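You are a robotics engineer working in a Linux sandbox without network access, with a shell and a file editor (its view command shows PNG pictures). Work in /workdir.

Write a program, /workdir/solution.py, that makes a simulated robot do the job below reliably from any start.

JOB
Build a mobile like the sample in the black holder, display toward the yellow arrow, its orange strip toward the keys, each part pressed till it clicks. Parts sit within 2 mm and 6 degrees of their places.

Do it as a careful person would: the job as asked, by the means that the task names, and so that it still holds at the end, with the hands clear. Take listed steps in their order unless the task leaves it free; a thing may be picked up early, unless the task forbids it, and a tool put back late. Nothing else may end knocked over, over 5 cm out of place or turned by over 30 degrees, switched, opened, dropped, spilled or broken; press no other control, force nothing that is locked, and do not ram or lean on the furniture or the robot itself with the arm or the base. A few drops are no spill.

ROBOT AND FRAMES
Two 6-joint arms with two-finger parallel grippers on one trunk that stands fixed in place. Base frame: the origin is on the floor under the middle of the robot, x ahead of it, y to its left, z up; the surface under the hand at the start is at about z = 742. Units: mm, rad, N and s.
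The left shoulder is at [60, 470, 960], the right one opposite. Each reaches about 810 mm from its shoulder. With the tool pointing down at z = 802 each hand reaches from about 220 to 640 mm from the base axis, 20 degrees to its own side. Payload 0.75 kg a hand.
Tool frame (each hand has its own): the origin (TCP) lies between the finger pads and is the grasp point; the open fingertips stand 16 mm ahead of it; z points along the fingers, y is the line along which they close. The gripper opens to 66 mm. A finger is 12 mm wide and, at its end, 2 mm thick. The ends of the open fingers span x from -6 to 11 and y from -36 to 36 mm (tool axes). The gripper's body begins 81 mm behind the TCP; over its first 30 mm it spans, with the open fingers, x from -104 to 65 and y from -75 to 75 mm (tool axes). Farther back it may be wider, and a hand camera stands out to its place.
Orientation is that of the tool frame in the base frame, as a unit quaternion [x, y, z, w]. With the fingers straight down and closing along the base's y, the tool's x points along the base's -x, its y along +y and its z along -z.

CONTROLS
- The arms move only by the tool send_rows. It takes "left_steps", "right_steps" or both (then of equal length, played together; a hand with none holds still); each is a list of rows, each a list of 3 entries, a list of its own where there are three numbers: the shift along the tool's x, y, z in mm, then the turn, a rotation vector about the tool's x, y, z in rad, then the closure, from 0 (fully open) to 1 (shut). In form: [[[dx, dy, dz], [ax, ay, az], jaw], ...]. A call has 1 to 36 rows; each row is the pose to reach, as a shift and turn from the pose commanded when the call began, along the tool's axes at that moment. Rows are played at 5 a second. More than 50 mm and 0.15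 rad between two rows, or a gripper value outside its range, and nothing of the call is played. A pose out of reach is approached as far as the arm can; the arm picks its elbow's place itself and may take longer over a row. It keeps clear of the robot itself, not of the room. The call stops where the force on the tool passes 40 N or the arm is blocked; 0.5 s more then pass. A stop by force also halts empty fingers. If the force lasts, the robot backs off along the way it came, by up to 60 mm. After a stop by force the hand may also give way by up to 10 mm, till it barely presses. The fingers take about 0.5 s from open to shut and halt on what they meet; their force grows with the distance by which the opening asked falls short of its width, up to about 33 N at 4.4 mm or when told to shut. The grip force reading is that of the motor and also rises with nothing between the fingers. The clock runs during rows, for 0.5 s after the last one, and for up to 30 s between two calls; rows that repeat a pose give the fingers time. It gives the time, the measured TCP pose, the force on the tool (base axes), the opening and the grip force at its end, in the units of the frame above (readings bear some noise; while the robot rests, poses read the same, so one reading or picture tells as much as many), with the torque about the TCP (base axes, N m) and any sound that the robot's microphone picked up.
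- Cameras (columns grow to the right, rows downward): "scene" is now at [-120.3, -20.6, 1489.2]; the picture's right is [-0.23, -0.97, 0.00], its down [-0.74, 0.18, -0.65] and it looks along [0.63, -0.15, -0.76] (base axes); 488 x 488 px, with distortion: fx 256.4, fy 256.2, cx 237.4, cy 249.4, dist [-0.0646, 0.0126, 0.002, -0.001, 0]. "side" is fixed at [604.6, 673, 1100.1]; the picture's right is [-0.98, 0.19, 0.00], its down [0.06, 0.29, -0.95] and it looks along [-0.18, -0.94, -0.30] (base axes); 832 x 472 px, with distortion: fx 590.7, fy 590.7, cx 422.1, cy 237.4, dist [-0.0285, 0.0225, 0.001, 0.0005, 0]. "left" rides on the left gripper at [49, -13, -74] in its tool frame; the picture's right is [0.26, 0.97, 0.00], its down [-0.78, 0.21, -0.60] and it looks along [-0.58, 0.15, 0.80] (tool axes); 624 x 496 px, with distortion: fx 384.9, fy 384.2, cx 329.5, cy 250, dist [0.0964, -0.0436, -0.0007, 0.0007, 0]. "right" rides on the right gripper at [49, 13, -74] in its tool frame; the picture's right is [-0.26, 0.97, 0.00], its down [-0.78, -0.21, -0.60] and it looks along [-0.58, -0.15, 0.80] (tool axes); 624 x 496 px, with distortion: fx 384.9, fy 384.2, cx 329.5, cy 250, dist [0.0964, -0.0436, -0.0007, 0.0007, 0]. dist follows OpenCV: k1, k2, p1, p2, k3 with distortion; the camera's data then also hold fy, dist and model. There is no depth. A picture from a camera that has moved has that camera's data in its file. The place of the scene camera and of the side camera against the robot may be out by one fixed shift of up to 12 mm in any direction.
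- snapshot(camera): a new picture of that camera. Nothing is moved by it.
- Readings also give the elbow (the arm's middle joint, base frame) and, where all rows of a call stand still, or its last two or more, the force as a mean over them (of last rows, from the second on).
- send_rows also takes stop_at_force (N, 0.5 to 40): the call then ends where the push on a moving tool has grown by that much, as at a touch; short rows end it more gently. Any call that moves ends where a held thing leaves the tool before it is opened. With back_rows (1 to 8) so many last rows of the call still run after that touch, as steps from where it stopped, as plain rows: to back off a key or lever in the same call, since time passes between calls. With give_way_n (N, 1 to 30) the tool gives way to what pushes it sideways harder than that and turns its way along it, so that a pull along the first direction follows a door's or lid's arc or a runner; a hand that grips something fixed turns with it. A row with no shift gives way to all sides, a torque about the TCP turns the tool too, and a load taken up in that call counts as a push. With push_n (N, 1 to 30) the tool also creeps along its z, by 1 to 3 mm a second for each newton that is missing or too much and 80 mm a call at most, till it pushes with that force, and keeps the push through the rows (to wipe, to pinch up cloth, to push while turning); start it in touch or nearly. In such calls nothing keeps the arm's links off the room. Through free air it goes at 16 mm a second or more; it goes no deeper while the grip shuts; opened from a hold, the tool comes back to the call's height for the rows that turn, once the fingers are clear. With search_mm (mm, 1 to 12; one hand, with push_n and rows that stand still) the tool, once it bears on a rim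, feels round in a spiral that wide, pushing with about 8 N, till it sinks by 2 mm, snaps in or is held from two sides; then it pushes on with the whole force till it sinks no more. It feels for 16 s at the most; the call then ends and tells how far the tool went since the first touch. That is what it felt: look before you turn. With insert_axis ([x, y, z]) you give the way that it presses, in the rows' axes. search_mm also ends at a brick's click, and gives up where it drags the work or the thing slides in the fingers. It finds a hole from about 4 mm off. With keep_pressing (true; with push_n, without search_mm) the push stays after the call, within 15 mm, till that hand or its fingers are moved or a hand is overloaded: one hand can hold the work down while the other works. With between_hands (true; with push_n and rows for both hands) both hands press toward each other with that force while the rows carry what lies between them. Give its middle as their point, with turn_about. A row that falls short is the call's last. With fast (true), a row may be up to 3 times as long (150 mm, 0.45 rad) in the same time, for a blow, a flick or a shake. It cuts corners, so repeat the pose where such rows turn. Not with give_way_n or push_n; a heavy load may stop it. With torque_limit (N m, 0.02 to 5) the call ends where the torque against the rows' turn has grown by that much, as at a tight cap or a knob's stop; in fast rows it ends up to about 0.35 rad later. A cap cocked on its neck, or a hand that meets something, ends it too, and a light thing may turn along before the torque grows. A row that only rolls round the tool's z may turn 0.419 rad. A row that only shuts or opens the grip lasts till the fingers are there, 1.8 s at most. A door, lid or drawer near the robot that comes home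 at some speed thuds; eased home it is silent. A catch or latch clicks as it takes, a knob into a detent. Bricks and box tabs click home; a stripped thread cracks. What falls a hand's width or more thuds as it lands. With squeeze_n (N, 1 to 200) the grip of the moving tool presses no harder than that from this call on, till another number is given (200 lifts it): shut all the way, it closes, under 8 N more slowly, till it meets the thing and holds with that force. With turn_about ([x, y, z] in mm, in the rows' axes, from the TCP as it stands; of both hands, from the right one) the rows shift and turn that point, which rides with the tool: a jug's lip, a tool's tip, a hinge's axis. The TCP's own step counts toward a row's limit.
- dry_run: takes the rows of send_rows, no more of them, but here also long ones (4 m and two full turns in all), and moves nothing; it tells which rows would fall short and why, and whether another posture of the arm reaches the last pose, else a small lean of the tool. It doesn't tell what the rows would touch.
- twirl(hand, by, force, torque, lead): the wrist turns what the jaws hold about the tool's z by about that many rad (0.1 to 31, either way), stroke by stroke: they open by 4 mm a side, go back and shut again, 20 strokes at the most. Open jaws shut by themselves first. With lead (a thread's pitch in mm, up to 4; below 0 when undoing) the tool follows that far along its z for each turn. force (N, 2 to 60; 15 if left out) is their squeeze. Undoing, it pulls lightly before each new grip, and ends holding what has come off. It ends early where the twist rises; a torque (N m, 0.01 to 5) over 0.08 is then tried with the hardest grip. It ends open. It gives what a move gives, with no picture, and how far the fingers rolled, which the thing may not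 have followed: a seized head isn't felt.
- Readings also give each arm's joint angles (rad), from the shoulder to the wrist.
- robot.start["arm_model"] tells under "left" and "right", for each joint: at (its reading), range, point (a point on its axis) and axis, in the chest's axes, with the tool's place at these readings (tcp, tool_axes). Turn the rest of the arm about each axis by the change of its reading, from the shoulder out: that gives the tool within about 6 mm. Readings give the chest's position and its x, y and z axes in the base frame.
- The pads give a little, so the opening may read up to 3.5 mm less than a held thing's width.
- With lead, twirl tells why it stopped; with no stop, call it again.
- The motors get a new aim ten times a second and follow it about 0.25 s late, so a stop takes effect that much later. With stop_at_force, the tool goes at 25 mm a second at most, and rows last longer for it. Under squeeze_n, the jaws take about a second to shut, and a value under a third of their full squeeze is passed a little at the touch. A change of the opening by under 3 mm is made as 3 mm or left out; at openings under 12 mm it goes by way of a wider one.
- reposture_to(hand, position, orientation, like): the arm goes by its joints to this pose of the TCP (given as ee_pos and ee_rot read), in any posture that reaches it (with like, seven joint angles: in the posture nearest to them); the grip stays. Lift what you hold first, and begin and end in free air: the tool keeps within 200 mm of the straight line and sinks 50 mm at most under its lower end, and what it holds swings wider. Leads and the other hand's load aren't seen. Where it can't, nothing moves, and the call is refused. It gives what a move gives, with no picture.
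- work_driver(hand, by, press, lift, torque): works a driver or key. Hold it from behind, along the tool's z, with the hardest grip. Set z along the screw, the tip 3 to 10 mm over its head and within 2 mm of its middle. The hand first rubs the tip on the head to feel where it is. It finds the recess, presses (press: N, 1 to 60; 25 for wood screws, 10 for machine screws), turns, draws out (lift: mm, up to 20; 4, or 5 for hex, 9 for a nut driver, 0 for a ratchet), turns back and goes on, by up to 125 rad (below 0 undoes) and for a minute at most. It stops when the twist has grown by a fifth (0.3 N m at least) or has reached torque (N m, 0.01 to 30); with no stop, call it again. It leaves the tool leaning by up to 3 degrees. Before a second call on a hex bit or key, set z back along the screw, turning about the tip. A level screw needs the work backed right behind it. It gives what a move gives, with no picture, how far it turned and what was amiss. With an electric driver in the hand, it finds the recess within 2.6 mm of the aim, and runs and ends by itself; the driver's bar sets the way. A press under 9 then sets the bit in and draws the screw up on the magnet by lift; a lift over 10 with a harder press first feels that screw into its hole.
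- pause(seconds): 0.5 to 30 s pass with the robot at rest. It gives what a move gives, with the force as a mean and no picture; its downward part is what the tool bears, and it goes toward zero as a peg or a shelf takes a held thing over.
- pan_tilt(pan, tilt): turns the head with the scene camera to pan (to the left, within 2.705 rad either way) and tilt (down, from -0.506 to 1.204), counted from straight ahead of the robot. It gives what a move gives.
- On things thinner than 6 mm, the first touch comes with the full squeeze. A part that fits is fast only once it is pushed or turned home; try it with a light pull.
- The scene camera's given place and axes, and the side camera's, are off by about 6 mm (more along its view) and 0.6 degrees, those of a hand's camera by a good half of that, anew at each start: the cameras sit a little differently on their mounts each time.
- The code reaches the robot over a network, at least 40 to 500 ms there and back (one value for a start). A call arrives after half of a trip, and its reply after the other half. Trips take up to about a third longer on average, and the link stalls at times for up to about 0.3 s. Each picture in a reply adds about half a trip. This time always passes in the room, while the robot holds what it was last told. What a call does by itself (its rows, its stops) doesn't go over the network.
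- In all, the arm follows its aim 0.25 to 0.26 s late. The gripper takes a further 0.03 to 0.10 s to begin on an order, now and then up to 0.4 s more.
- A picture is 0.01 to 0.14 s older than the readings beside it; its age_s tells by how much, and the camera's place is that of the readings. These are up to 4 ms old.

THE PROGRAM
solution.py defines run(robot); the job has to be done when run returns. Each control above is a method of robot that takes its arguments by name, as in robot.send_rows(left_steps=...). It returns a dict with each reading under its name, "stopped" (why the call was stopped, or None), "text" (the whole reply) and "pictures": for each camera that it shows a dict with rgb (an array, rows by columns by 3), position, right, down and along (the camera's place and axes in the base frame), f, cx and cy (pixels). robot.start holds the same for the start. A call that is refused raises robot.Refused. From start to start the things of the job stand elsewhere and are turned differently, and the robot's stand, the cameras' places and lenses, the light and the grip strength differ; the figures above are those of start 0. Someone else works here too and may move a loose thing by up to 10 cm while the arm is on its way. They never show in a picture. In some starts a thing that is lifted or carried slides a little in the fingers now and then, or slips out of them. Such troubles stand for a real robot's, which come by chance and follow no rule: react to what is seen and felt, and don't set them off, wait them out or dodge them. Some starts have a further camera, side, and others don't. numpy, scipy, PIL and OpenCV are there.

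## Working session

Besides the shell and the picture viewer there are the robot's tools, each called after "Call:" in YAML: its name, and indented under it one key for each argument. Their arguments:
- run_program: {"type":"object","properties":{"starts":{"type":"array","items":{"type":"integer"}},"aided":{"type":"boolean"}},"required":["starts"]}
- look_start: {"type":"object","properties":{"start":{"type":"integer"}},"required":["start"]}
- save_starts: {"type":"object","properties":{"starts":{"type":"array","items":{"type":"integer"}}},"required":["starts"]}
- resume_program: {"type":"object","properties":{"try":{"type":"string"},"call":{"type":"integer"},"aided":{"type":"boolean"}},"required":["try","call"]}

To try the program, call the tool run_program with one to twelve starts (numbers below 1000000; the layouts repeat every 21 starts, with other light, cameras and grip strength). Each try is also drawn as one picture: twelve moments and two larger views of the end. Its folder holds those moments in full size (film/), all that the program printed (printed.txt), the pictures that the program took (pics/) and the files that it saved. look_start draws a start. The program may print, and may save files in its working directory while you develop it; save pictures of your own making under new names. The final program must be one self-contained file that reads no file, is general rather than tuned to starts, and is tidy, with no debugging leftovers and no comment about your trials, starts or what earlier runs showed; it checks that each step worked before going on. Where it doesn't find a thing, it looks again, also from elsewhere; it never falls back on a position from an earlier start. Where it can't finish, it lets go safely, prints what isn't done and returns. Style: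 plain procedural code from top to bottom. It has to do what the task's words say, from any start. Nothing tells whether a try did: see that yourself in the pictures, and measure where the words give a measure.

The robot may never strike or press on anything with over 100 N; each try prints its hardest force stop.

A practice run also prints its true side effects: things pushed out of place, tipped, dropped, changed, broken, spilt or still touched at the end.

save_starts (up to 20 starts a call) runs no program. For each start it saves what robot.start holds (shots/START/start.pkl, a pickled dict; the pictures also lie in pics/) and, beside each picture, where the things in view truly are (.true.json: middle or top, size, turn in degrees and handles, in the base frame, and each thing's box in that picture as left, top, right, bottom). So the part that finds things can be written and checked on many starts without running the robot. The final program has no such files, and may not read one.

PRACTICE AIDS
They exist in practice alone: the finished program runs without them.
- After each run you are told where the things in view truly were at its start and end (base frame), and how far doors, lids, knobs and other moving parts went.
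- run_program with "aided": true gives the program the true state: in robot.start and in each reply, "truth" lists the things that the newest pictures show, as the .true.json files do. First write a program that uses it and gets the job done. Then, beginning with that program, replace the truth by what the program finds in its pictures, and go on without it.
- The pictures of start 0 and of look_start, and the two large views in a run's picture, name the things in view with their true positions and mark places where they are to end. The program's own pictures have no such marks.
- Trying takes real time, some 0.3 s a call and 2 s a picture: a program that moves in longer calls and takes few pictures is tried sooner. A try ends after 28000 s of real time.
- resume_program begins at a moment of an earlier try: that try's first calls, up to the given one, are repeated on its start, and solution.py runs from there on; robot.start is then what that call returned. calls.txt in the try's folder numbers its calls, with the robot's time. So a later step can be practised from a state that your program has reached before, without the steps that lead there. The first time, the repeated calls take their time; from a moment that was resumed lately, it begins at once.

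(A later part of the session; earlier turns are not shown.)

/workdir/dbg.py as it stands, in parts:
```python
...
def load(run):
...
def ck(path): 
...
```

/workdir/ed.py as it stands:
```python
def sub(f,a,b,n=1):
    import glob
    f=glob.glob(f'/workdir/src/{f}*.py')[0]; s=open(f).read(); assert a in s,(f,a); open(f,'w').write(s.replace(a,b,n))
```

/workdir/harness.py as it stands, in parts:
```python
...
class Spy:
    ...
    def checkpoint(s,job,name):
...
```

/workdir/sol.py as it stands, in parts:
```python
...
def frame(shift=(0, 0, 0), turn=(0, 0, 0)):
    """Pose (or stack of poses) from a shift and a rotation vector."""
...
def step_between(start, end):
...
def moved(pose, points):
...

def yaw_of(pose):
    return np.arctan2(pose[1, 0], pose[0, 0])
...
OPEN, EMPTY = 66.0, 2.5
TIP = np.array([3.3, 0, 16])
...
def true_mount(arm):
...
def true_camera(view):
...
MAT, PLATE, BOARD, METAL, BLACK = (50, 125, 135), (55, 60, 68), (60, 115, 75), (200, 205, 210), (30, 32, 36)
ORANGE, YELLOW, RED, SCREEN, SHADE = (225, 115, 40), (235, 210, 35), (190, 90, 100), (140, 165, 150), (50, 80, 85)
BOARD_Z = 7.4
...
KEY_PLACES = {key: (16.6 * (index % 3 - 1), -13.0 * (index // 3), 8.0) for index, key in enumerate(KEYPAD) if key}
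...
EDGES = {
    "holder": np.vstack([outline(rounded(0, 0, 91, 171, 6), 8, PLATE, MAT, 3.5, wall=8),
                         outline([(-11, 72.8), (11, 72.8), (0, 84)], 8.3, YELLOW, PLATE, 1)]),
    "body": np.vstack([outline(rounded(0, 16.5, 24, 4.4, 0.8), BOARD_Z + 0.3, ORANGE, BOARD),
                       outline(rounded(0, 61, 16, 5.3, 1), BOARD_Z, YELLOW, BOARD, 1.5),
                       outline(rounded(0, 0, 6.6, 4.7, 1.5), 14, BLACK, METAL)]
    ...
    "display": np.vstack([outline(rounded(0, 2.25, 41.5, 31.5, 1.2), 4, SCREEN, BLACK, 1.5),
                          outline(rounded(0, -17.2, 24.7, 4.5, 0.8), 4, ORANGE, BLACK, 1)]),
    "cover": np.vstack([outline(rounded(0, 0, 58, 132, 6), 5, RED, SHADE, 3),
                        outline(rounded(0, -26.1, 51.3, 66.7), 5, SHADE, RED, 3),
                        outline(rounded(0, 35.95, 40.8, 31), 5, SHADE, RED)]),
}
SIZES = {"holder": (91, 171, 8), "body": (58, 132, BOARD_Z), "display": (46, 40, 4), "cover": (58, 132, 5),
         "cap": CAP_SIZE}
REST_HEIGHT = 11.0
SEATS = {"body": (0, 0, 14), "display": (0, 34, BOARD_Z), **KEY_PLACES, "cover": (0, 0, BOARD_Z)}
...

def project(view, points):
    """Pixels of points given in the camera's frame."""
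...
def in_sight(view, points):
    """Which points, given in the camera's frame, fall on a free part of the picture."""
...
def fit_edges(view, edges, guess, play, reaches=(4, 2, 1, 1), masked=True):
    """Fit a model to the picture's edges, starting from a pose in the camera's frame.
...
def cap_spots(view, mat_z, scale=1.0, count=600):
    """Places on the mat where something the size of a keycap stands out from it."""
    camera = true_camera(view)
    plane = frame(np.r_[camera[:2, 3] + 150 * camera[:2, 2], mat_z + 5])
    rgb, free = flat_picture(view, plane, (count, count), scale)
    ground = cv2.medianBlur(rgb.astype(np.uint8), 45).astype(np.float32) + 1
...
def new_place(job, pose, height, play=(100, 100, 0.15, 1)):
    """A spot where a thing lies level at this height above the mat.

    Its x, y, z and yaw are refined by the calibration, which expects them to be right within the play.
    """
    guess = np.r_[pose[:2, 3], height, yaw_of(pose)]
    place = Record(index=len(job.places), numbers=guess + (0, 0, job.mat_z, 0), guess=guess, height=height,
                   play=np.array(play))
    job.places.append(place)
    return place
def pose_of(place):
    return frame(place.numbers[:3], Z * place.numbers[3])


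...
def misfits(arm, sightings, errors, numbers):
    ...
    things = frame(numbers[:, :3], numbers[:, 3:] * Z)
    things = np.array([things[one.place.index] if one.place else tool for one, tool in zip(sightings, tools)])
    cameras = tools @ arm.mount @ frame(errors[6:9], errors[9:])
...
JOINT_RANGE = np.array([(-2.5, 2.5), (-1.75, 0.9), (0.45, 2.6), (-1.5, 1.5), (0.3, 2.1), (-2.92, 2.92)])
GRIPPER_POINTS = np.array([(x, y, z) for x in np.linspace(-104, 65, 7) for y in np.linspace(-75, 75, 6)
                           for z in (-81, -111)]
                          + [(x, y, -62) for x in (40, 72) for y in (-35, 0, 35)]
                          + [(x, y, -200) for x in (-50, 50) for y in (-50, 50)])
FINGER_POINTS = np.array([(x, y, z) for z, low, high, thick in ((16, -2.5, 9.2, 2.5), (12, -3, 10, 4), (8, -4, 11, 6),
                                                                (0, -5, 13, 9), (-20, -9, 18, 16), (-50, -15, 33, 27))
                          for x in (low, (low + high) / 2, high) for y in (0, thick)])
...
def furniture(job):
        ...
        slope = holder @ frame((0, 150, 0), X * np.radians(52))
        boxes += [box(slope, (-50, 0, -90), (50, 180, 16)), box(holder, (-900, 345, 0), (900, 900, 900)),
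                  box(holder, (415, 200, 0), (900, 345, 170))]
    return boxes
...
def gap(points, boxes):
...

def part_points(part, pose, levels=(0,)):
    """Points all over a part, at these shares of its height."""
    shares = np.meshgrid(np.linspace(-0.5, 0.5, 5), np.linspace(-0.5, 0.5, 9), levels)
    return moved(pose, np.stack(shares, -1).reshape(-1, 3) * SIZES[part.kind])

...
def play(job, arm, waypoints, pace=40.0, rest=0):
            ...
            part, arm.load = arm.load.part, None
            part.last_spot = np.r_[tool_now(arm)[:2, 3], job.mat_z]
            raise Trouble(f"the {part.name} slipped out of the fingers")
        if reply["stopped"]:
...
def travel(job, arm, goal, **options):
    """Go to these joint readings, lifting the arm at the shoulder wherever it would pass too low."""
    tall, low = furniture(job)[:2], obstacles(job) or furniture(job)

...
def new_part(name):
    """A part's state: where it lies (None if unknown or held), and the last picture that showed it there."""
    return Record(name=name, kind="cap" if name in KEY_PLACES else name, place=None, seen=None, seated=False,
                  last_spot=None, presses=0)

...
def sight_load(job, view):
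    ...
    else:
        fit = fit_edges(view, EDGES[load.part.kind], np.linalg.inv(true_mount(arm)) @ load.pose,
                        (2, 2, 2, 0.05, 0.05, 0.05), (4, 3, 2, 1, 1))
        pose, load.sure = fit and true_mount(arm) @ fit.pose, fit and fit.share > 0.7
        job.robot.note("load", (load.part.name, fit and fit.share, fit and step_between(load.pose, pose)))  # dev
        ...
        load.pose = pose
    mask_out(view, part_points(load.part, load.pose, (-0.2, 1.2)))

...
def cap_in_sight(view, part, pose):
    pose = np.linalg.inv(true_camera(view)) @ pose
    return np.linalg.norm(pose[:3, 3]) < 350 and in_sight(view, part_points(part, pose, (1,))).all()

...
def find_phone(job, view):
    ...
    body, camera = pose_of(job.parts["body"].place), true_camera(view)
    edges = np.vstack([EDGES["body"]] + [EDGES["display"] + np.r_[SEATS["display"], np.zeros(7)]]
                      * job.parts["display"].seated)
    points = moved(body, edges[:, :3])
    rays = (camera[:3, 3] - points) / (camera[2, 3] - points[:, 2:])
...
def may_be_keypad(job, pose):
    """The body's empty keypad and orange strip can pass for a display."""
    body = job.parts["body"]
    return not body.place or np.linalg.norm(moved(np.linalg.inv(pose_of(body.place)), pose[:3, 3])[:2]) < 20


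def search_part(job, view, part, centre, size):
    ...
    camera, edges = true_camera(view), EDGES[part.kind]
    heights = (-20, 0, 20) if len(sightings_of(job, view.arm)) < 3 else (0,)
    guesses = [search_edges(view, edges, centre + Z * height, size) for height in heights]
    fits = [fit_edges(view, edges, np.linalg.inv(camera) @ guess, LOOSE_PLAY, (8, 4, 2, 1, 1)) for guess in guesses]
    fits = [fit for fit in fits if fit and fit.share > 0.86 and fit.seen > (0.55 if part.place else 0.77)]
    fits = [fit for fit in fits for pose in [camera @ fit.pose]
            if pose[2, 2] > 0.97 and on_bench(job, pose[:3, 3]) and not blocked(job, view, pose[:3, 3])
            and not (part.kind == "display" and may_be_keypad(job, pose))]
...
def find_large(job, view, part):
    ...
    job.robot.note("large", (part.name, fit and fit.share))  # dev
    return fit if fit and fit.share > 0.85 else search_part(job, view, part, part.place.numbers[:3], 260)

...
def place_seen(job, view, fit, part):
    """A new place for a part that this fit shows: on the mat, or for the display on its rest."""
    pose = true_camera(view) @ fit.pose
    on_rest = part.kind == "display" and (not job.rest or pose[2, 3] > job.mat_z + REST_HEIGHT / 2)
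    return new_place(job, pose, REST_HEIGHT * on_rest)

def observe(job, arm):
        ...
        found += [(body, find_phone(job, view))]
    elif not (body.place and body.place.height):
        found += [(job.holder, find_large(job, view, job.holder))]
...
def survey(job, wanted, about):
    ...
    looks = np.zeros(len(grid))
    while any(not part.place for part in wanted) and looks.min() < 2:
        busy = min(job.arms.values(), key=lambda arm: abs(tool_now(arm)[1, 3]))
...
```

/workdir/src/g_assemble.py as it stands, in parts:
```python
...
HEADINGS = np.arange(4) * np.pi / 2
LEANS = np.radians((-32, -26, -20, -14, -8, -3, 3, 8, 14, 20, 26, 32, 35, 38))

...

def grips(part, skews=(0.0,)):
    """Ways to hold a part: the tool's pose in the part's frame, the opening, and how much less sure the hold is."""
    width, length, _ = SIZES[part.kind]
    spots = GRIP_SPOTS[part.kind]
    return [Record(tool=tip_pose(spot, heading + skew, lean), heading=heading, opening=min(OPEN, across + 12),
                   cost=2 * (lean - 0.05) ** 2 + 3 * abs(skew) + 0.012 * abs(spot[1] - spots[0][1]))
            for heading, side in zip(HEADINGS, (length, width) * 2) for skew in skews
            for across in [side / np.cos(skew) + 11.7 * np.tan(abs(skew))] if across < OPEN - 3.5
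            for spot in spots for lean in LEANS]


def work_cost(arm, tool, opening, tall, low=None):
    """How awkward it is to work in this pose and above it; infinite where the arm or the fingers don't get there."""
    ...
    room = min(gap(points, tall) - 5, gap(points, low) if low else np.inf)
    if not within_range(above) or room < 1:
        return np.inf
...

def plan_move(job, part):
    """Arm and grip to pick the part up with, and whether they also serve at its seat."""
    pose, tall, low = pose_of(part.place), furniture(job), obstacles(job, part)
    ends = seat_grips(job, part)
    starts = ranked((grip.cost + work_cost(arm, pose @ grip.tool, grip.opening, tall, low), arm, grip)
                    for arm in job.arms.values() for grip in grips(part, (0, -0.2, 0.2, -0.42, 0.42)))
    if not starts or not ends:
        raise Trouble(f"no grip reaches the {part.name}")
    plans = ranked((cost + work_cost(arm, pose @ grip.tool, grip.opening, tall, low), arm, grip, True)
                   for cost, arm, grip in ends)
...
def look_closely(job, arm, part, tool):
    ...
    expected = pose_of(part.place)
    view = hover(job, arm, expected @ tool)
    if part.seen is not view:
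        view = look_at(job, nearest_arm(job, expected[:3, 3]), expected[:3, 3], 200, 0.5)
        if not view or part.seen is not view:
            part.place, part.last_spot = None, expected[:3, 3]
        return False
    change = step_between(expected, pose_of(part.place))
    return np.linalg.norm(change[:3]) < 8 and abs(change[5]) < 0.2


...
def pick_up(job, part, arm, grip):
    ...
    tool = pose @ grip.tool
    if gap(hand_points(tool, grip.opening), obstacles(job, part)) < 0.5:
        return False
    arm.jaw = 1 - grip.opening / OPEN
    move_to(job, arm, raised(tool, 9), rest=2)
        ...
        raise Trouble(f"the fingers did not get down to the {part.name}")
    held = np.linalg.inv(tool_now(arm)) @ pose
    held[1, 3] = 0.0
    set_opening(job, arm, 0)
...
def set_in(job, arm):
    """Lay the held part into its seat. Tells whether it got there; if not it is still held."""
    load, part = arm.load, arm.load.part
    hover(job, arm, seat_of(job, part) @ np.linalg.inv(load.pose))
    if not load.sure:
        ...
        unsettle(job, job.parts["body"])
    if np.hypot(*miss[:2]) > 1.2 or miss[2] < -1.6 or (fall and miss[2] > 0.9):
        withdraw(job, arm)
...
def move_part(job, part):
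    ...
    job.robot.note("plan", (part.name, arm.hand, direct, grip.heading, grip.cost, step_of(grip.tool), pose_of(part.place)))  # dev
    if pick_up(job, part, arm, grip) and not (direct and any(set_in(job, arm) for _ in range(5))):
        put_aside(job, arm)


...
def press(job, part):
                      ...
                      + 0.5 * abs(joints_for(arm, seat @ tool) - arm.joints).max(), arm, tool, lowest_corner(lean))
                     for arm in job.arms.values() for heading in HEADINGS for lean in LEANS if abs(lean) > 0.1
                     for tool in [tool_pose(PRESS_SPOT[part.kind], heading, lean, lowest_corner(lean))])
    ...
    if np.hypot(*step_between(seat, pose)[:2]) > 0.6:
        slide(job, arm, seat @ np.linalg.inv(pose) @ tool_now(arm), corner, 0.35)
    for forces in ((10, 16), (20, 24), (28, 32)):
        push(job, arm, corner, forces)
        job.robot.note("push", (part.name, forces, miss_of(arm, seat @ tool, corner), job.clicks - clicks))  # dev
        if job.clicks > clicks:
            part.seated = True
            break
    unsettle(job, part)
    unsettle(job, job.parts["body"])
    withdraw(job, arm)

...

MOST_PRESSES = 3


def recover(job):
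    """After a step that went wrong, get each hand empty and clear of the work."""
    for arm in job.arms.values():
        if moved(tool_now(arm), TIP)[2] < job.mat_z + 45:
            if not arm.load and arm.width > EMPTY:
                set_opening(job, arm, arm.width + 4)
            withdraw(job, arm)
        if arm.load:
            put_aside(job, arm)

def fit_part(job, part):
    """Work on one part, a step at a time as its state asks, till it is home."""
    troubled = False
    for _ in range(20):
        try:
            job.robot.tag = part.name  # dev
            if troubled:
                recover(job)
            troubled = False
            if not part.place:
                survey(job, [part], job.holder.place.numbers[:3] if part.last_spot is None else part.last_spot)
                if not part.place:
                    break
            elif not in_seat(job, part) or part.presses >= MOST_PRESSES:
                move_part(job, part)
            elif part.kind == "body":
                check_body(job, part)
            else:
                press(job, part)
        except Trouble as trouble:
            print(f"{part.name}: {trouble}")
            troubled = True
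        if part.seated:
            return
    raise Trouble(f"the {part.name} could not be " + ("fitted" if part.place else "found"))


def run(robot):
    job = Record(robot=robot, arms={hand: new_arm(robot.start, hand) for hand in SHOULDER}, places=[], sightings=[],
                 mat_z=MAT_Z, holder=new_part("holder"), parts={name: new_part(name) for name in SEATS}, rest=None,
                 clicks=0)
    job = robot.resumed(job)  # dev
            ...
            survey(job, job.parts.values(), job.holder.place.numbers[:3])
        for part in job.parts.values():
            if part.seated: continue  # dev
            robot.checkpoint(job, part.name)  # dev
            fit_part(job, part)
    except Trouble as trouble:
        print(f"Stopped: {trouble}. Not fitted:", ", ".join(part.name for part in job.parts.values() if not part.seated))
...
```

```bash
cd /workdir; cp -r src src_ctx4; export OPENBLAS_NUM_THREADS=1; cat > e1.py <<'E'
from ed import sub
# models
sub('b','''ORANGE, YELLOW, RED, SCREEN, SHADE = (225, 115, 40), (235, 210, 35), (190, 90, 100), (140, 165, 150), (50, 80, 85)''',
 '''ORANGE, YELLOW, RED, SCREEN, GREY = (225, 115, 40), (235, 210, 35), (190, 90, 100), (140, 165, 150), (125, 125, 125)''')
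sub('b','''4, ORANGE, BLACK, 1)]),''','''4, ORANGE, GREY, 1)]),''')
sub('b','''5, RED, SHADE, 3),''','''5, RED, GREY, 3),''')
sub('b','''5, SHADE, RED, 3),''','''5, GREY, RED, 3),''')
sub('b','''5, SHADE, RED)]),''','''5, GREY, RED)]),''')
sub('b','''REST_HEIGHT = 11.0''','''LEAST_SHARE = {"holder": 0.85, "body": 0.85, "display": 0.85, "cover": 0.72}
REST_HEIGHT = 11.0''')
sub('c','''def project(view, points):''','''def view_for(view, kind):
    """The view as it serves for this kind of part: lamps mirror in the display and wash out its edges."""
    if kind != "display":
        return view
    glare = cv2.dilate((view.rgb.min(2) > 200).astype(np.uint8), np.ones((5, 5)))
    return Record(**{**vars(view), "free": view.free * (1 - glare)})


def project(view, points):''')
# map
sub('d','''    """A spot where a thing lies level at this height above the mat.

    Its x, y, z and yaw are refined by the calibration, which expects them to be right within the play.
    """
    guess = np.r_[pose[:2, 3], height, yaw_of(pose)]
    place = Record(index=len(job.places), numbers=guess + (0, 0, job.mat_z, 0), guess=guess, height=height,
                   play=np.array(play))
''','''    """A spot where a thing lies level at this height above the mat, or with no height as high and tilted as the pose.

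    Its x, y, z and yaw are refined by the calibration, which expects them to be right within the play.
    """
    guess = np.r_[pose[:2, 3], pose[2, 3] - job.mat_z if height is None else height, yaw_of(pose)]
    place = Record(index=len(job.places), numbers=guess + (0, 0, job.mat_z, 0), guess=guess, height=height,
                   play=np.array(play, float), tilt=np.eye(4))
    if height is None:
        place.play[2], place.tilt = 10, np.linalg.inv(pose_of(place)) @ pose
''')
sub('d','''Z * place.numbers[3])
''','''Z * place.numbers[3]) @ place.tilt
''')
sub('d','''    things = np.array([things[one.place.index] if one.place else tool for one, tool in zip(sightings, tools)])''',
'''    things = np.array([things[one.place.index] @ one.place.tilt if one.place else tool
                       for one, tool in zip(sightings, tools)])''')
# motion
sub('a','''def yaw_of(pose):''','''def lattice(low, high, counts):
    """Points that fill a box evenly."""
    return np.stack(np.meshgrid(*map(np.linspace, low, high, counts)), -1).reshape(-1, 3)


def yaw_of(pose):''')
sub('e','''GRIPPER_POINTS = np.array([(x, y, z) for x in np.linspace(-104, 65, 7) for y in np.linspace(-75, 75, 6)
                           for z in (-81, -111)]
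                          + [(x, y, -62) for x in (40, 72) for y in (-35, 0, 35)]
                          + [(x, y, -200) for x in (-50, 50) for y in (-50, 50)])
''','''GRIPPER_POINTS = np.vstack([lattice((-18, -76, -100), (24, 76, -70), (2, 11, 2)),  # finger rail
                            lattice((-115, -24, -135), (-25, 24, -90), (6, 3, 2)),  # bracket
                            lattice((36, -28, -100), (65, 28, -66), (2, 4, 2)),  # camera
                            lattice((-40, -40, -215), (40, 40, -140), (3, 3, 3))])  # wrist
''')
sub('e','''(0, -5, 13, 9), (-20, -9, 18, 16), (-50, -15, 33, 27))''','''(0, -5, 13, 9), (-20, -12, 20, 16), (-50, -22, 33, 27))''')
sub('e','''        boxes += [box(slope, (-50, 0, -90), (50, 180, 16)), box(holder, (-900, 345, 0), (900, 900, 900)),
                  box(holder, (415, 200, 0), (900, 345, 170))]''','''        boxes += [box(slope, (-48, 0, -90), (48, 178, 3)), box(slope, (-30, 28, 0), (30, 170, 18)),
                  box(holder, (-900, 345, 0), (900, 900, 900)), box(holder, (415, 200, 0), (900, 345, 170))]''')
sub('e','''furniture(job)[:2]''','''furniture(job)[:3]''')
sub('f','''furniture(job)[:2]''','''furniture(job)[:3]''')
sub('e','''def part_points(part, pose, levels=(0,)):
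    """Points all over a part, at these shares of its height."""
    shares = np.meshgrid(np.linspace(-0.5, 0.5, 5), np.linspace(-0.5, 0.5, 9), levels)
    return moved(pose, np.stack(shares, -1).reshape(-1, 3) * SIZES[part.kind])''','''def part_points(part, pose, low=0.0, high=1.0):
    """Points all over a part, at two shares of its height."""
    return moved(pose, lattice((-0.5, -0.5, low), (0.5, 0.5, high), (5, 9, 2)) * SIZES[part.kind])''')
sub('f','''load.pose, (-0.2, 1.2))''','''load.pose, -0.2, 1.2)''')
sub('f','''part_points(part, pose, (1,))''','''part_points(part, pose, 1)''')
sub('e','''            part.last_spot = np.r_[tool_now(arm)[:2, 3], job.mat_z]
''','''            job.lost_at[part.name] = np.r_[tool_now(arm)[:2, 3], job.mat_z]
''')
# survey
sub('f''','''seen=None, seated=False,
                  last_spot=None, presses=0)''','''seen=None, seated=False,
                  presses=0, setbacks=0)''')
sub('f','''        fit = fit_edges(view, EDGES[load.part.kind], np.linalg.inv(true_mount(arm)) @ load.pose,
                        (2, 2, 2, 0.05, 0.05, 0.05), (4, 3, 2, 1, 1))
        pose, load.sure = fit and true_mount(arm) @ fit.pose, fit and fit.share > 0.7''','''        kind = load.part.kind
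        fit = fit_edges(view_for(view, kind), EDGES[kind], np.linalg.inv(true_mount(arm)) @ load.pose,
                        (2, 2, 2, 0.05, 0.05, 0.05), (4, 3, 2, 1, 1))
        pose, load.sure = fit and true_mount(arm) @ fit.pose, fit and fit.share > LEAST_SHARE[kind] - 0.1''')
sub('f','''    edges = np.vstack([EDGES["body"]] + [EDGES["display"] + np.r_[SEATS["display"], np.zeros(7)]]
                      * job.parts["display"].seated)
''','''    screen = EDGES["display"] + np.r_[SEATS["display"], np.zeros(7)]
    plain = in_sight(view_for(view, "display"), moved(np.linalg.inv(camera) @ body, screen[:, :3]))
    edges = np.vstack([EDGES["body"], screen[plain & job.parts["display"].seated]])
''')
sub('f','''    """The body's empty keypad and orange strip can pass for a display."""
    body = job.parts["body"]
    return not body.place or np.linalg.norm(moved(np.linalg.inv(pose_of(body.place)), pose[:3, 3])[:2]) < 20
''','''    """The body's empty keypad and orange strip can pass for a display that is turned round."""
    body = job.parts["body"]
    if not body.place:
        return True
    offset = step_between(pose_of(body.place), pose)
    return np.hypot(*offset[:2]) < 20 and abs(offset[5]) > 2.7
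''')
sub('f','''    heights = (-20, 0, 20) if len(sightings_of(job, view.arm)) < 3 else (0,)
''','''    lost = part.name in job.lost_at
    heights = (-20, 0, 20) if len(sightings_of(job, view.arm)) < 3 else (-10, 0, 10, 22) if lost else (0,)
''')
sub('f','''    fits = [fit for fit in fits if fit and fit.share > 0.86 and fit.seen > (0.55 if part.place else 0.77)]
    fits = [fit for fit in fits for pose in [camera @ fit.pose]
            if pose[2, 2] > 0.97 and on_bench''','''    least = LEAST_SHARE[part.kind]
    fits = [fit for fit in fits if fit and fit.share > least and fit.seen > least * (0.65 if part.place else 0.88)]
    fits = [fit for fit in fits for pose in [camera @ fit.pose]
            if pose[2, 2] > (0.85 if lost else 0.97) and on_bench''')
sub('f','''    camera = true_camera(view)
    if not part.place:
        ray''','''    camera, view = true_camera(view), view_for(view, part.kind)
    if not part.place:
        ray''')
sub('f','''    return fit if fit and fit.share > 0.85 else search_part(job, view, part, part.place.numbers[:3], 260)''',
'''    if fit and fit.share > LEAST_SHARE[part.kind]:
        return fit
    return search_part(job, view, part, part.place.numbers[:3], 260)''')
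sub('f','''    """A new place for a part that this fit shows: on the mat, or for the display on its rest."""
    pose = true_camera(view) @ fit.pose
    on_rest = part.kind == "display" and (not job.rest or pose[2, 3] > job.mat_z + REST_HEIGHT / 2)
    return new_place(job, pose, REST_HEIGHT * on_rest)''','''    """A new place for a part that this fit shows: on the mat, on the display's rest, or wherever it has fallen."""
    pose = true_camera(view) @ fit.pose
    height = pose[2, 3] - job.mat_z
    if part.name in job.lost_at and (height > 2.5 or pose[2, 2] < 0.999):
        return new_place(job, pose, None)
    return new_place(job, pose, REST_HEIGHT * (part.kind == "display" and (not job.rest or height > REST_HEIGHT / 2)))''')
sub('f','''    elif not (body.place and body.place.height):''','''    elif not body.place or body.place.height == 0:''')
sub('f','''looks.min() < 2:''','''looks.min() < 3:''')
# assemble
sub('g','''LEANS = np.radians((-32, -26, -20, -14, -8, -3, 3, 8, 14, 20, 26, 32, 35, 38))''','''LEANS = np.radians((-44, -38, -32, -26, -20, -14, -8, -3, 3, 8, 14, 20, 26, 32, 37, 41))
SKEWS = (0, -0.2, 0.2, -0.42, 0.42)''')
sub('g','''def grips(part, skews=(0.0,)):
    """Ways to hold a part: the tool's pose in the part's frame, the opening, and how much less sure the hold is."""
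    width, length, _ = SIZES[part.kind]
    spots = GRIP_SPOTS[part.kind]
    return [Record(tool=tip_pose(spot, heading + skew, lean), heading=heading, opening=min(OPEN, across + 12),
                   cost=2 * (lean - 0.05) ** 2 + 3 * abs(skew) + 0.012 * abs(spot[1] - spots[0][1]))
            for heading, side in zip(HEADINGS, (length, width) * 2) for skew in skews
            for across in [side / np.cos(skew) + 11.7 * np.tan(abs(skew))] if across < OPEN - 3.5
            for spot in spots for lean in LEANS]


def work_cost(arm, tool, opening, tall, low=None):''','''def grips(part, skews=(0.0,), shift=(0, 0, 0), spare=12):
    """Ways to hold a part: the tool's pose in the part's frame, the opening, and how much less sure the hold is.

    A skewed grip turns the part square as it shuts. The shift counts along the fingertips' edge, across it and up.
    After setbacks with the part, chance has a say in the cost, so that other grips get tried.
    """
    width, length, _ = SIZES[part.kind]
    spots, chance = GRIP_SPOTS[part.kind], np.random.default_rng(part.setbacks)
    return [Record(tool=tip_pose(moved(frame(spot, Z * heading), shift), heading + skew, lean), heading=heading,
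                   skew=skew, lean=lean, opening=min(OPEN, across + spare),
                   cost=2 * (lean - 0.1) ** 2 + 3 * abs(skew) + 0.012 * abs(spot[1] - spots[0][1])
                   + chance.uniform(0, 0.5 * part.setbacks))
            for heading, side in zip(HEADINGS, (length, width) * 2) for skew in skews
            for across in [side / np.cos(skew) + 11.7 * np.tan(abs(skew))] if across < OPEN - 3.5
            for spot in spots for lean in LEANS]


def work_cost(job, arm, tool, opening, tall, low=None):''')
sub('g','''    if not within_range(above) or room < 1:''','''    if not within_range(above) or room < 1 or points[:, 2].min() < job.mat_z + 0.3:''')
s=open('src/g_assemble.py').read().replace('work_cost(arm,','work_cost(job, arm,'); open('src/g_assemble.py','w').write(s)
sub('g','''def plan_move(job, part):
    """Arm and grip to pick the part up with, and whether they also serve at its seat."""
    pose, tall, low = pose_of(part.place), furniture(job), obstacles(job, part)
    ends = seat_grips(job, part)
    starts = ranked((grip.cost + work_cost(job, arm, pose @ grip.tool, grip.opening, tall, low), arm, grip)
                    for arm in job.arms.values() for grip in grips(part, (0, -0.2, 0.2, -0.42, 0.42)))
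    if not starts or not ends:
        raise Trouble(f"no grip reaches the {part.name}")
''','''def pick_grips(job, part):
    """Cost, arm and grip of each way to pick the part up, the best first; in a tight spot, of less sure ways."""
    pose, tall, low = pose_of(part.place), furniture(job), obstacles(job, part)
    for shifts, spare in (([0 * X], 12), ([0 * X, 3.5 * X, -3.5 * X], 7), ([1.7 * Z + x * X for x in (0, 4, -4)], 6)):
        ways = ranked((grip.cost + work_cost(job, arm, pose @ grip.tool, grip.opening, tall, low), arm, grip)
                      for shift in shifts for grip in grips(part, SKEWS, shift, spare) for arm in job.arms.values())
        if ways:
            return ways
    raise Trouble(f"no grip reaches the {part.name}")


def plan_move(job, part):
    """Arm and grip to pick the part up with, and whether they also serve at its seat."""
    pose, tall, low = pose_of(part.place), furniture(job), obstacles(job, part)
    starts, ends = pick_grips(job, part), seat_grips(job, part)
''')
sub('g','''    return ranked((grip.cost + work_cost(job, arm, seat @ grip.tool, grip.opening, tall), arm, grip)
                  for arm in job.arms.values() for grip in grips(part))
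''','''    ways = ranked((grip.cost + work_cost(job, arm, seat @ grip.tool, grip.opening, tall), arm, grip)
                  for arm in job.arms.values() for grip in grips(part) if grip.lean > -0.5)
    if not ways:
        raise Trouble(f"no grip reaches the seat of the {part.name}")
    return ways
''')
sub('g','''    view = hover(job, arm, expected @ tool)
    if part.seen is not view:
        view = look_at(job, nearest_arm(job, expected[:3, 3]), expected[:3, 3], 200, 0.5)
        if not view or part.seen is not view:
            part.place, part.last_spot = None, expected[:3, 3]
        return False
    change = step_between(expected, pose_of(part.place))
    return np.linalg.norm(change[:3]) < 8 and abs(change[5]) < 0.2
''','''    above = hover(job, arm, expected @ tool)
    others = (look_at(job, arm, expected[:3, 3], reach, 0.5) for reach in (170, 230))
    if part.seen is not above and not any(view and part.seen is view for view in others):
        part.place, job.lost_at[part.name] = None, expected[:3, 3]
        return False
    change = step_between(expected, pose_of(part.place))
    if np.linalg.norm(change[:3]) > 8 or np.linalg.norm(change[3:]) > 0.2:
        return False
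    if part.seen is not above:
        go_to(job, arm, joints_for(arm, raised(pose_of(part.place) @ tool, HOVER)))
    return True
''')
sub('g','''    held = np.linalg.inv(tool_now(arm)) @ pose
''','''    held = np.linalg.inv(tool_now(arm)) @ pose @ frame(turn=Z * grip.skew)
''')
sub('g','''    if np.hypot(*miss[:2]) > 1.2 or miss[2] < -1.6 or (fall and miss[2] > 0.9):''','''    if job.clicks == clicks and (np.hypot(*miss[:2]) > 1.2 or miss[2] < -1.6 or (fall and miss[2] > 0.9)):''')
sub('g','''    load, part = arm.load, arm.load.part
''','''    load, part, clicks = arm.load, arm.load.part, job.clicks
''')
sub('g','''        slide(job, arm, seat @ np.linalg.inv(pose) @ tool_now(arm), corner, 0.35)
''','''        slide(job, arm, seat @ np.linalg.inv(pose) @ tool_now(arm), corner, 0.35)
    else:
        slide(job, arm, seat @ tool, corner, 1.0)
''')
sub('g','''        if job.clicks > clicks:
            part.seated = True
            break
    unsettle(job, part)
    unsettle(job, job.parts["body"])
''','''        if job.clicks > clicks:
            break
    unsettle(job, part)
    unsettle(job, job.parts["body"])
''')
sub('g','''for lean in LEANS if abs(lean) > 0.1''','''for lean in LEANS if 0.1 < abs(lean) < 0.67''')
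sub('g','''def fit_part(job, part):
    """Work on one part, a step at a time as its state asks, till it is home."""
    troubled = False
    for _ in range(20):
        try:
            job.robot.tag = part.name  # dev
            if troubled:
                recover(job)
            troubled = False
            if not part.place:
                survey(job, [part], job.holder.place.numbers[:3] if part.last_spot is None else part.last_spot)
                if not part.place:
                    break
            elif not in_seat(job, part) or part.presses >= MOST_PRESSES:
                move_part(job, part)
            elif part.kind == "body":
                check_body(job, part)
            else:
                press(job, part)
        except Trouble as trouble:
            print(f"{part.name}: {trouble}")
            troubled = True
        if part.seated:
            return
    raise Trouble(f"the {part.name} could not be " + ("fitted" if part.place else "found"))
''','''def next_step(job, part):
    if not part.place:
        survey(job, [part], job.lost_at.get(part.name, job.holder.place.numbers[:3]))
        if not part.place:
            part.setbacks += MOST_SETBACKS // 2
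    elif not in_seat(job, part) or part.presses >= MOST_PRESSES:
        move_part(job, part)
    elif part.kind == "body":
        check_body(job, part)
    else:
        press(job, part)


def fit_part(job, part):
    """Work on one part, a step at a time as its state asks, till it is home or has had too many setbacks."""
    clicks, part.setbacks = job.clicks, 0
    for _ in range(30):
        job.robot.tag = part.name  # dev
        try:
            recover(job)
            next_step(job, part)
        except Trouble as trouble:
            print(f"{part.name}: {trouble}")
            part.setbacks += 1
        if job.clicks > clicks and part.place and in_seat(job, part):
            part.seated = True
        if part.seated or part.setbacks >= MOST_SETBACKS:
            return
''')
sub('g','''MOST_PRESSES = 3
''','''MOST_PRESSES, MOST_SETBACKS = 3, 8
STAGES = (["body"], ["display"], list(KEY_PLACES), ["cover"])
''')
sub('g','''    """After a step that went wrong, get each hand empty and clear of the work."""
    for arm in job.arms.values():
        if moved(tool_now(arm), TIP)[2] < job.mat_z + 45:
            if not arm.load and arm.width > EMPTY:
                set_opening(job, arm, arm.width + 4)
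            withdraw(job, arm)
''','''    """Get each hand empty and clear of the work, as it may not be after a step that went wrong."""
    for arm in job.arms.values():
        points = hand_points(tool_now(arm), arm.width)
        if min(points[:, 2].min() - job.mat_z, gap(points, obstacles(job) + furniture(job)[:1])) < 12:
            if not arm.load and arm.width > EMPTY:
                set_opening(job, arm, arm.width + 4)
            withdraw(job, arm)
''')
sub('g','''    if pick_up(job, part, arm, grip) and not (direct and any(set_in(job, arm) for _ in range(5))):
        put_aside(job, arm)
''','''    if not pick_up(job, part, arm, grip):
        return
    if not direct:
        put_aside(job, arm)
    elif not any(set_in(job, arm) for _ in range(4)):
        raise Trouble(f"the {part.name} did not go into its seat")
''')
sub('g','''    if gap(hand_points(tool, grip.opening), obstacles(job, part)) < 0.5:
        return False
''','''    if gap(hand_points(tool, grip.opening), obstacles(job, part)) < 0.3:
        raise Trouble(f"something is in the fingers' way at the {part.name}")
''')
sub('g','''rest=None,
                 clicks=0)''','''rest=None,
                 clicks=0, lost_at={})''')
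sub('g','''        for part in job.parts.values():
            if part.seated: continue  # dev
            robot.checkpoint(job, part.name)  # dev
            fit_part(job, part)
''','''        for stage in STAGES:
            parts = [job.parts[name] for name in stage]
            for part in parts * 2:
                if not part.seated:
                    robot.checkpoint(job, part.name)  # dev
                    fit_part(job, part)
            if not all(part.seated for part in parts):
                raise Trouble("the next parts cannot go on")
''')
E
python e1.py; python build.py; cat t31.py | head -40
```

```text
from t19 import *
def mkjob(s):
    old,place,rec=pickle.load(open(f'runs/010_start{s}/fit.pkl','rb')); T=truth(s)
    job=Record(robot=Record(note=lambda *a:None),arms=old.arms,places=[],sightings=[],mat_z=742.,holder=new_part('holder'),parts={n:new_part(n) for n in SEATS},rest=None,clicks=0)
    job.holder.place=new_place(job,pose_of(place['holder']),0)
    for n,t in T.items():
        k=short(n); job.parts[k].place=new_place(job,frame((*t['centre'][:2],0),Z*np.radians(t['yaw'])),11.*(k=='display'))
    job.rest=job.parts['display'].place; return job
if __name__=='__main__':
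  job=mkjob(0); b=job.parts['body']
  for c,a,g in seat_grips(job,b): print('%.2f'%c,a.hand,np.degrees(g.heading),np.degrees(np.arcsin(-g.tool[:2,2]@[np.cos(g.heading),np.sin(g.heading)])), joints_for(a,seat_of(job,b)@g.tool))
  H=pose_of(job.holder.place)
  print({k:step_between(H,pose_of(p.place))[:2].round() for k,p in job.parts.items() if p.place})
  job=mkjob(5); p=job.parts['8']; print(p.place.numbers,[a.errors[:6] for a in job.arms.values()])
  for g in grips(p,(0,-.2,.2,-.42,.42)):
    for a in job.arms.values():
        j=joints_for(a,pose_of(p.place)@g.tool)
        if j[2]>0.25: print(a.hand,j,joints_for(a,raised(pose_of(p.place)@g.tool,35))[2],gap(hand_points(pose_of(p.place)@g.tool,g.opening),furniture(job)),gap(hand_points(pose_of(p.place)@g.tool,g.opening),obstacles(job,p)))
```

```bash
cd /workdir; export OPENBLAS_NUM_THREADS=1; python - <<'E'
from ed import sub
sub('g','for grip in grips(part) if grip.lean > -0.5)','for grip in grips(part) if -0.5 < grip.lean < 0.67)')
E
cat > t45.py <<'E'
from t35 import *
def upgrade(job):
    job.lost_at={}
    for p in job.places: p.tilt=np.eye(4)
    for p in [job.holder,*job.parts.values()]: p.setbacks=0
    return job
if __name__=='__main__':
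  for s in (4,13,0,5,2):
    job=upgrade(ck(f'022_start{s}/ck_body.pkl')); out=[]
    body=job.parts['body']; t=time.time()
    for k,part in job.parts.items():
        try: arm,g,direct=plan_move(job,part); out.append(f"{k}:{arm.hand[0]}{'!' if direct else '~'}{np.degrees(g.lean):.0f}"+(f"s{g.skew}" if g.skew else ''))
        except Trouble as e: out.append(str(e))
        part.place=new_place(job,seat_of(job,part),seat_of(job,part)[2,3]-job.mat_z); part.seated=True
    print(s,' '.join(out),'%.0fs'%(time.time()-t))
  job=upgrade(ck('022_start15/ck_body.pkl')); V=numbered('022_start15',job)
  for name in ('cover','display','body'):
    p=job.parts[name]; P=pose_of(p.place); pl=p.place; p.place=None if name!='body' else pl; r=[]
    for i,v in V.items():
        if v.tag=='' and in_sight(v,moved(np.linalg.inv(true_camera(v))@P,EDGES[name][:,:3])).mean()>.8:
            f=find_large(job,v,p); r.append(f and '%.2f/%.2f'%(f.share,f.seen))
    p.place=pl; print(name,r)
E
python t45.py
```

```text
4 body:l!8 display:l!3 call:l!20 end:l!14 1:r!32 no grip reaches the 2 3:l!26 4:r~8 5:l!14 6:r~-8 7:l!32 8:l~-44 9:l!8 *:r~37 0:l!3 #:r!20 cover:l!14 17s
13 body:r!8 display:l~26 call:r!8 end:r!20 1:r!8 2:r!20 3:r!8 4:r!14 5:r!3 6:r!8 7:r!3 8:l!32 9:r!26 *:r!8 0:r!8 #:r!8 cover:l~8 13s
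0 body:l!32 display:l!37 call:r!26 end:r!20 1:r!20 2:r!26 3:r!14 4:r!20 5:r!20 6:r~20 7:r!14 8:r!14 9:r!8 *:r~14 0:l~-14 #:r!8 cover:r!20 27s
5 body:l!37 display:l~41s-0.2 call:r!26 end:r!26 1:r!20 2:r!20 3:r!20 4:r!20 5:r!14 6:r!14 7:r!14 8:r~37 9:r!20 *:r!14 0:l!26 #:r!8 cover:l!37 22s
2 body:l!26 display:r!37 call:r!26 end:r!20 1:r!20 2:r!26 3:r!14 4:r!20 5:r!14 6:r!14 7:r!14 8:l!37 9:r!8 *:r!14 0:r!14 #:r!-3 cover:l!37 16s
cover ['0.90/0.90', '0.99/0.91', '1.00/1.00']
display [None, None, None, '0.95/0.92', None, '1.00/1.00', None]
body ['1.00/0.86', '1.00/1.00', '1.00/1.00', '1.00/0.88', '1.00/0.99', '1.00/0.98']
```

```bash
cd /workdir; export OPENBLAS_NUM_THREADS=1; cat > t46.py <<'E'
from t45 import *
job=upgrade(ck('022_start4/ck_body.pkl')); part=job.parts['2']; pose=pose_of(part.place); tall=furniture(job); arm=job.arms['left']
R=[]
for h in np.radians(np.arange(0,360,6)):
  for l in np.radians(np.arange(-48,43,3)):
    for roll in np.radians((0,-10,10,-20,20,-30,30)):
        t=pose@tip_pose((0,0,3.6),h,l)@frame(TIP)@frame(turn=X*roll)@frame(-TIP); j=joints_for(arm,t)
        if j[2]>0.2 and within_range(j+[0,0,.25,0,0,0]):
            p=hand_points(t,27); g=gaps(p,tall); R.append((g.min(),np.degrees(h),np.degrees(l),np.degrees(roll),*j,g.argmin()))
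R=np.array(R)
for roll in (0,10,20,30):
  for emin in (.2,.45):
    S=R[(abs(abs(R[:,3])-roll)<1)&(R[:,6]>emin)]; print(roll,emin); print(S[np.argsort(-S[:,0])[:3]])
E
python t46.py
```

```text
0 0.2
[[  8.08 246.   -48.     0.    -0.68  -0.06   0.34   0.89   1.12  -1.58  41.  ]
 [  6.34 246.   -45.     0.    -0.67  -0.05   0.3    0.82   1.14  -1.51  41.  ]
 [  4.48  66.    42.     0.    -0.66  -0.05   0.27   0.75   1.16   1.67   3.  ]]
0 0.45
[[  0.95 240.   -48.     0.    -0.67  -0.17   0.56   0.94   0.97  -1.6   41.  ]
 [ -0.68 240.   -45.     0.    -0.66  -0.16   0.52   0.86   0.98  -1.53  41.  ]
 [ -2.45  60.    42.     0.    -0.65  -0.16   0.51   0.79   0.99   1.67   3.  ]]
10 0.2
[[ 10.54 234.   -48.   -10.    -0.69  -0.01   0.25   0.89   1.18  -1.41  41.  ]
 [  6.6  258.   -48.    10.    -0.68  -0.1    0.43   0.93   1.07  -1.77  41.  ]
 [  4.83 258.   -45.    10.    -0.67  -0.11   0.43   0.86   1.07  -1.73  41.  ]]
10 0.45
[[  3.38 228.   -48.   -10.    -0.68  -0.14   0.51   0.94   1.    -1.46  43.  ]
 [  2.73 228.   -45.   -10.    -0.67  -0.13   0.45   0.86   1.03  -1.37  41.  ]
 [ -1.06 252.   -48.    10.    -0.67  -0.19   0.62   0.98   0.93  -1.79  41.  ]]
20 0.2
[[ 12.06 276.   -45.    20.    -0.69  -0.02   0.25   0.88   1.19  -1.91  41.  ]
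 [ 10.31 276.   -42.    20.    -0.67  -0.05   0.3    0.84   1.16  -1.91  41.  ]
 [  9.82  96.    42.   -20.    -0.68  -0.03   0.27   0.83   1.17   1.23 194.  ]]
20 0.45
[[  5.92 270.   -48.    20.    -0.69  -0.13   0.5    0.99   1.05  -1.97  41.  ]
 [  4.48 216.   -48.   -20.    -0.69  -0.12   0.5    0.99   1.02  -1.36  43.  ]
 [  4.26 270.   -45.    20.    -0.68  -0.15   0.52   0.94   1.02  -1.95  41.  ]]
30 0.2
[[ 13.57 288.   -48.    30.    -0.71   0.02   0.23   1.01   1.22  -2.09  41.  ]
 [ 12.49 294.   -36.    30.    -0.68  -0.01   0.22   0.82   1.21  -2.14 154.  ]
 [ 12.18 288.   -45.    30.    -0.7   -0.03   0.32   0.97   1.17  -2.13  41.  ]]
30 0.45
[[  7.96   6.    27.    30.    -0.64  -0.18   0.52   0.73   0.97   2.51 190.  ]
 [  7.44 288.   -36.    30.    -0.67  -0.14   0.49   0.87   1.04  -2.17 154.  ]
 [  7.34 354.    18.    30.    -0.61  -0.18   0.49   0.6    0.99   2.87   1.  ]]
```

```bash
cd /workdir; export OPENBLAS_NUM_THREADS=1; python - <<'E'
from ed import sub
sub('e','(0.45, 2.6)','(0.25, 2.6)')
sub('g','LEANS = np.radians((-44, -38,','LEANS = np.radians((-48, -44, -38,')
sub('g','''SKEWS = (0, -0.2, 0.2, -0.42, 0.42)''','''SKEWS = (0, -0.2, 0.2, -0.42, 0.42)
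TIGHT_SPOTS = [(np.linspace(-0.55, 0.55, 23), (0, 0, 0), 11)] + [(SKEWS, (x, 0, z), 7) for z in (0, 1.7) for x in (0, -4, 4)]''')
sub('g','''    for shifts, spare in (([0 * X], 12), ([0 * X, 3.5 * X, -3.5 * X], 7), ([1.7 * Z + x * X for x in (0, 4, -4)], 6)):
        ways = ranked((grip.cost + work_cost(job, arm, pose @ grip.tool, grip.opening, tall, low), arm, grip)
                      for shift in shifts for grip in grips(part, SKEWS, shift, spare) for arm in job.arms.values())
        if ways:
            return ways
    raise Trouble(f"no grip reaches the {part.name}")
''','''    ways = []
    for choice in [(SKEWS,), *TIGHT_SPOTS]:
        ways = ranked(ways + [(grip.cost + work_cost(job, arm, pose @ grip.tool, grip.opening, tall, low), arm, grip)
                              for grip in grips(part, *choice) for arm in job.arms.values()])
        if ways and ways[0][0] < 3:
            break
    if not ways:
        raise Trouble(f"no grip reaches the {part.name}")
    return ways
''')
sub('g','''                   + chance.uniform(0, 0.5 * part.setbacks))''','''                   + 0.3 * np.linalg.norm(shift) + 0.1 * (12 - spare) + chance.uniform(0, 0.5 * part.setbacks))''')
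sub('g','''    room = min(gap(points, tall) - 5, gap(points, low) if low else np.inf)
    if not within_range(above) or room < 1 or points[:, 2].min() < job.mat_z + 0.3:
        return np.inf
    return 4 * max(0, 0.95 - min(joints[2], above[2])) ** 2 + max(0, 0.7 - joints[4]) ** 2 + 1 / room
''','''    headroom, room = gap(points, tall), gap(points, low) if low else np.inf
    if not within_range(above) or headroom < 2.5 or room < 1 or points[:, 2].min() < job.mat_z + 0.3:
        return np.inf
    elbow = min(joints[2], above[2])
    return (4 * max(0, 0.95 - elbow) ** 2 + 15 * max(0, 0.45 - elbow) + max(0, 0.7 - joints[4]) ** 2
            + 1 / room + (6 / headroom) ** 2)
''')
sub('f','''if within_range(joints) and gap(points, boxes) > 40 and points[:, 2].min() > job.mat_z + 45:''','''if within_range(joints) and joints[2] > 0.45 and min(gap(points, boxes), points[:, 2].min() - job.mat_z) > 40:''')
E
cat > t46.py <<'E'
from t45 import *
job=upgrade(ck('022_start4/ck_body.pkl')); part=job.parts['2']; t=time.time()
for c,arm,g in pick_grips(job,part)[:5]:
    T=pose_of(part.place)@g.tool; print('%.2f'%c,arm.hand,np.degrees([g.heading,g.skew,g.lean]),g.opening,joints_for(arm,T),gap(hand_points(T,g.opening),furniture(job)))
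print(time.time()-t); arm,g,d=plan_move(job,part); print(np.degrees([g.heading,g.skew,g.lean]),d,time.time()-t)
E
python t46.py; python build.py
```

```text
5.85 left [270.   -25.78 -48.  ] 33.31013537231988 [-0.68 -0.1   0.42  0.91  1.07 -1.59] 5.980443297656024
6.68 left [270.   -24.06 -48.  ] 33.652652253168974 [-0.68 -0.07  0.35  0.89  1.12 -1.58] 8.004369761767492
7.18 left [270.   -24.06 -48.  ] 28.652652253168974 [-0.68 -0.07  0.35  0.89  1.12 -1.58] 8.004369761767492
7.49 left [270.   -24.06 -48.  ] 28.652652253168974 [-0.68 -0.07  0.35  0.89  1.12 -1.58] 9.050994269821146
7.81 left [270.   -22.92 -48.  ] 32.232247084985076 [-0.68 -0.04  0.29  0.88  1.16 -1.57] 9.344120356864238
1.9431865215301514
[270.   -25.78 -48.  ] False 7.882325172424316
```

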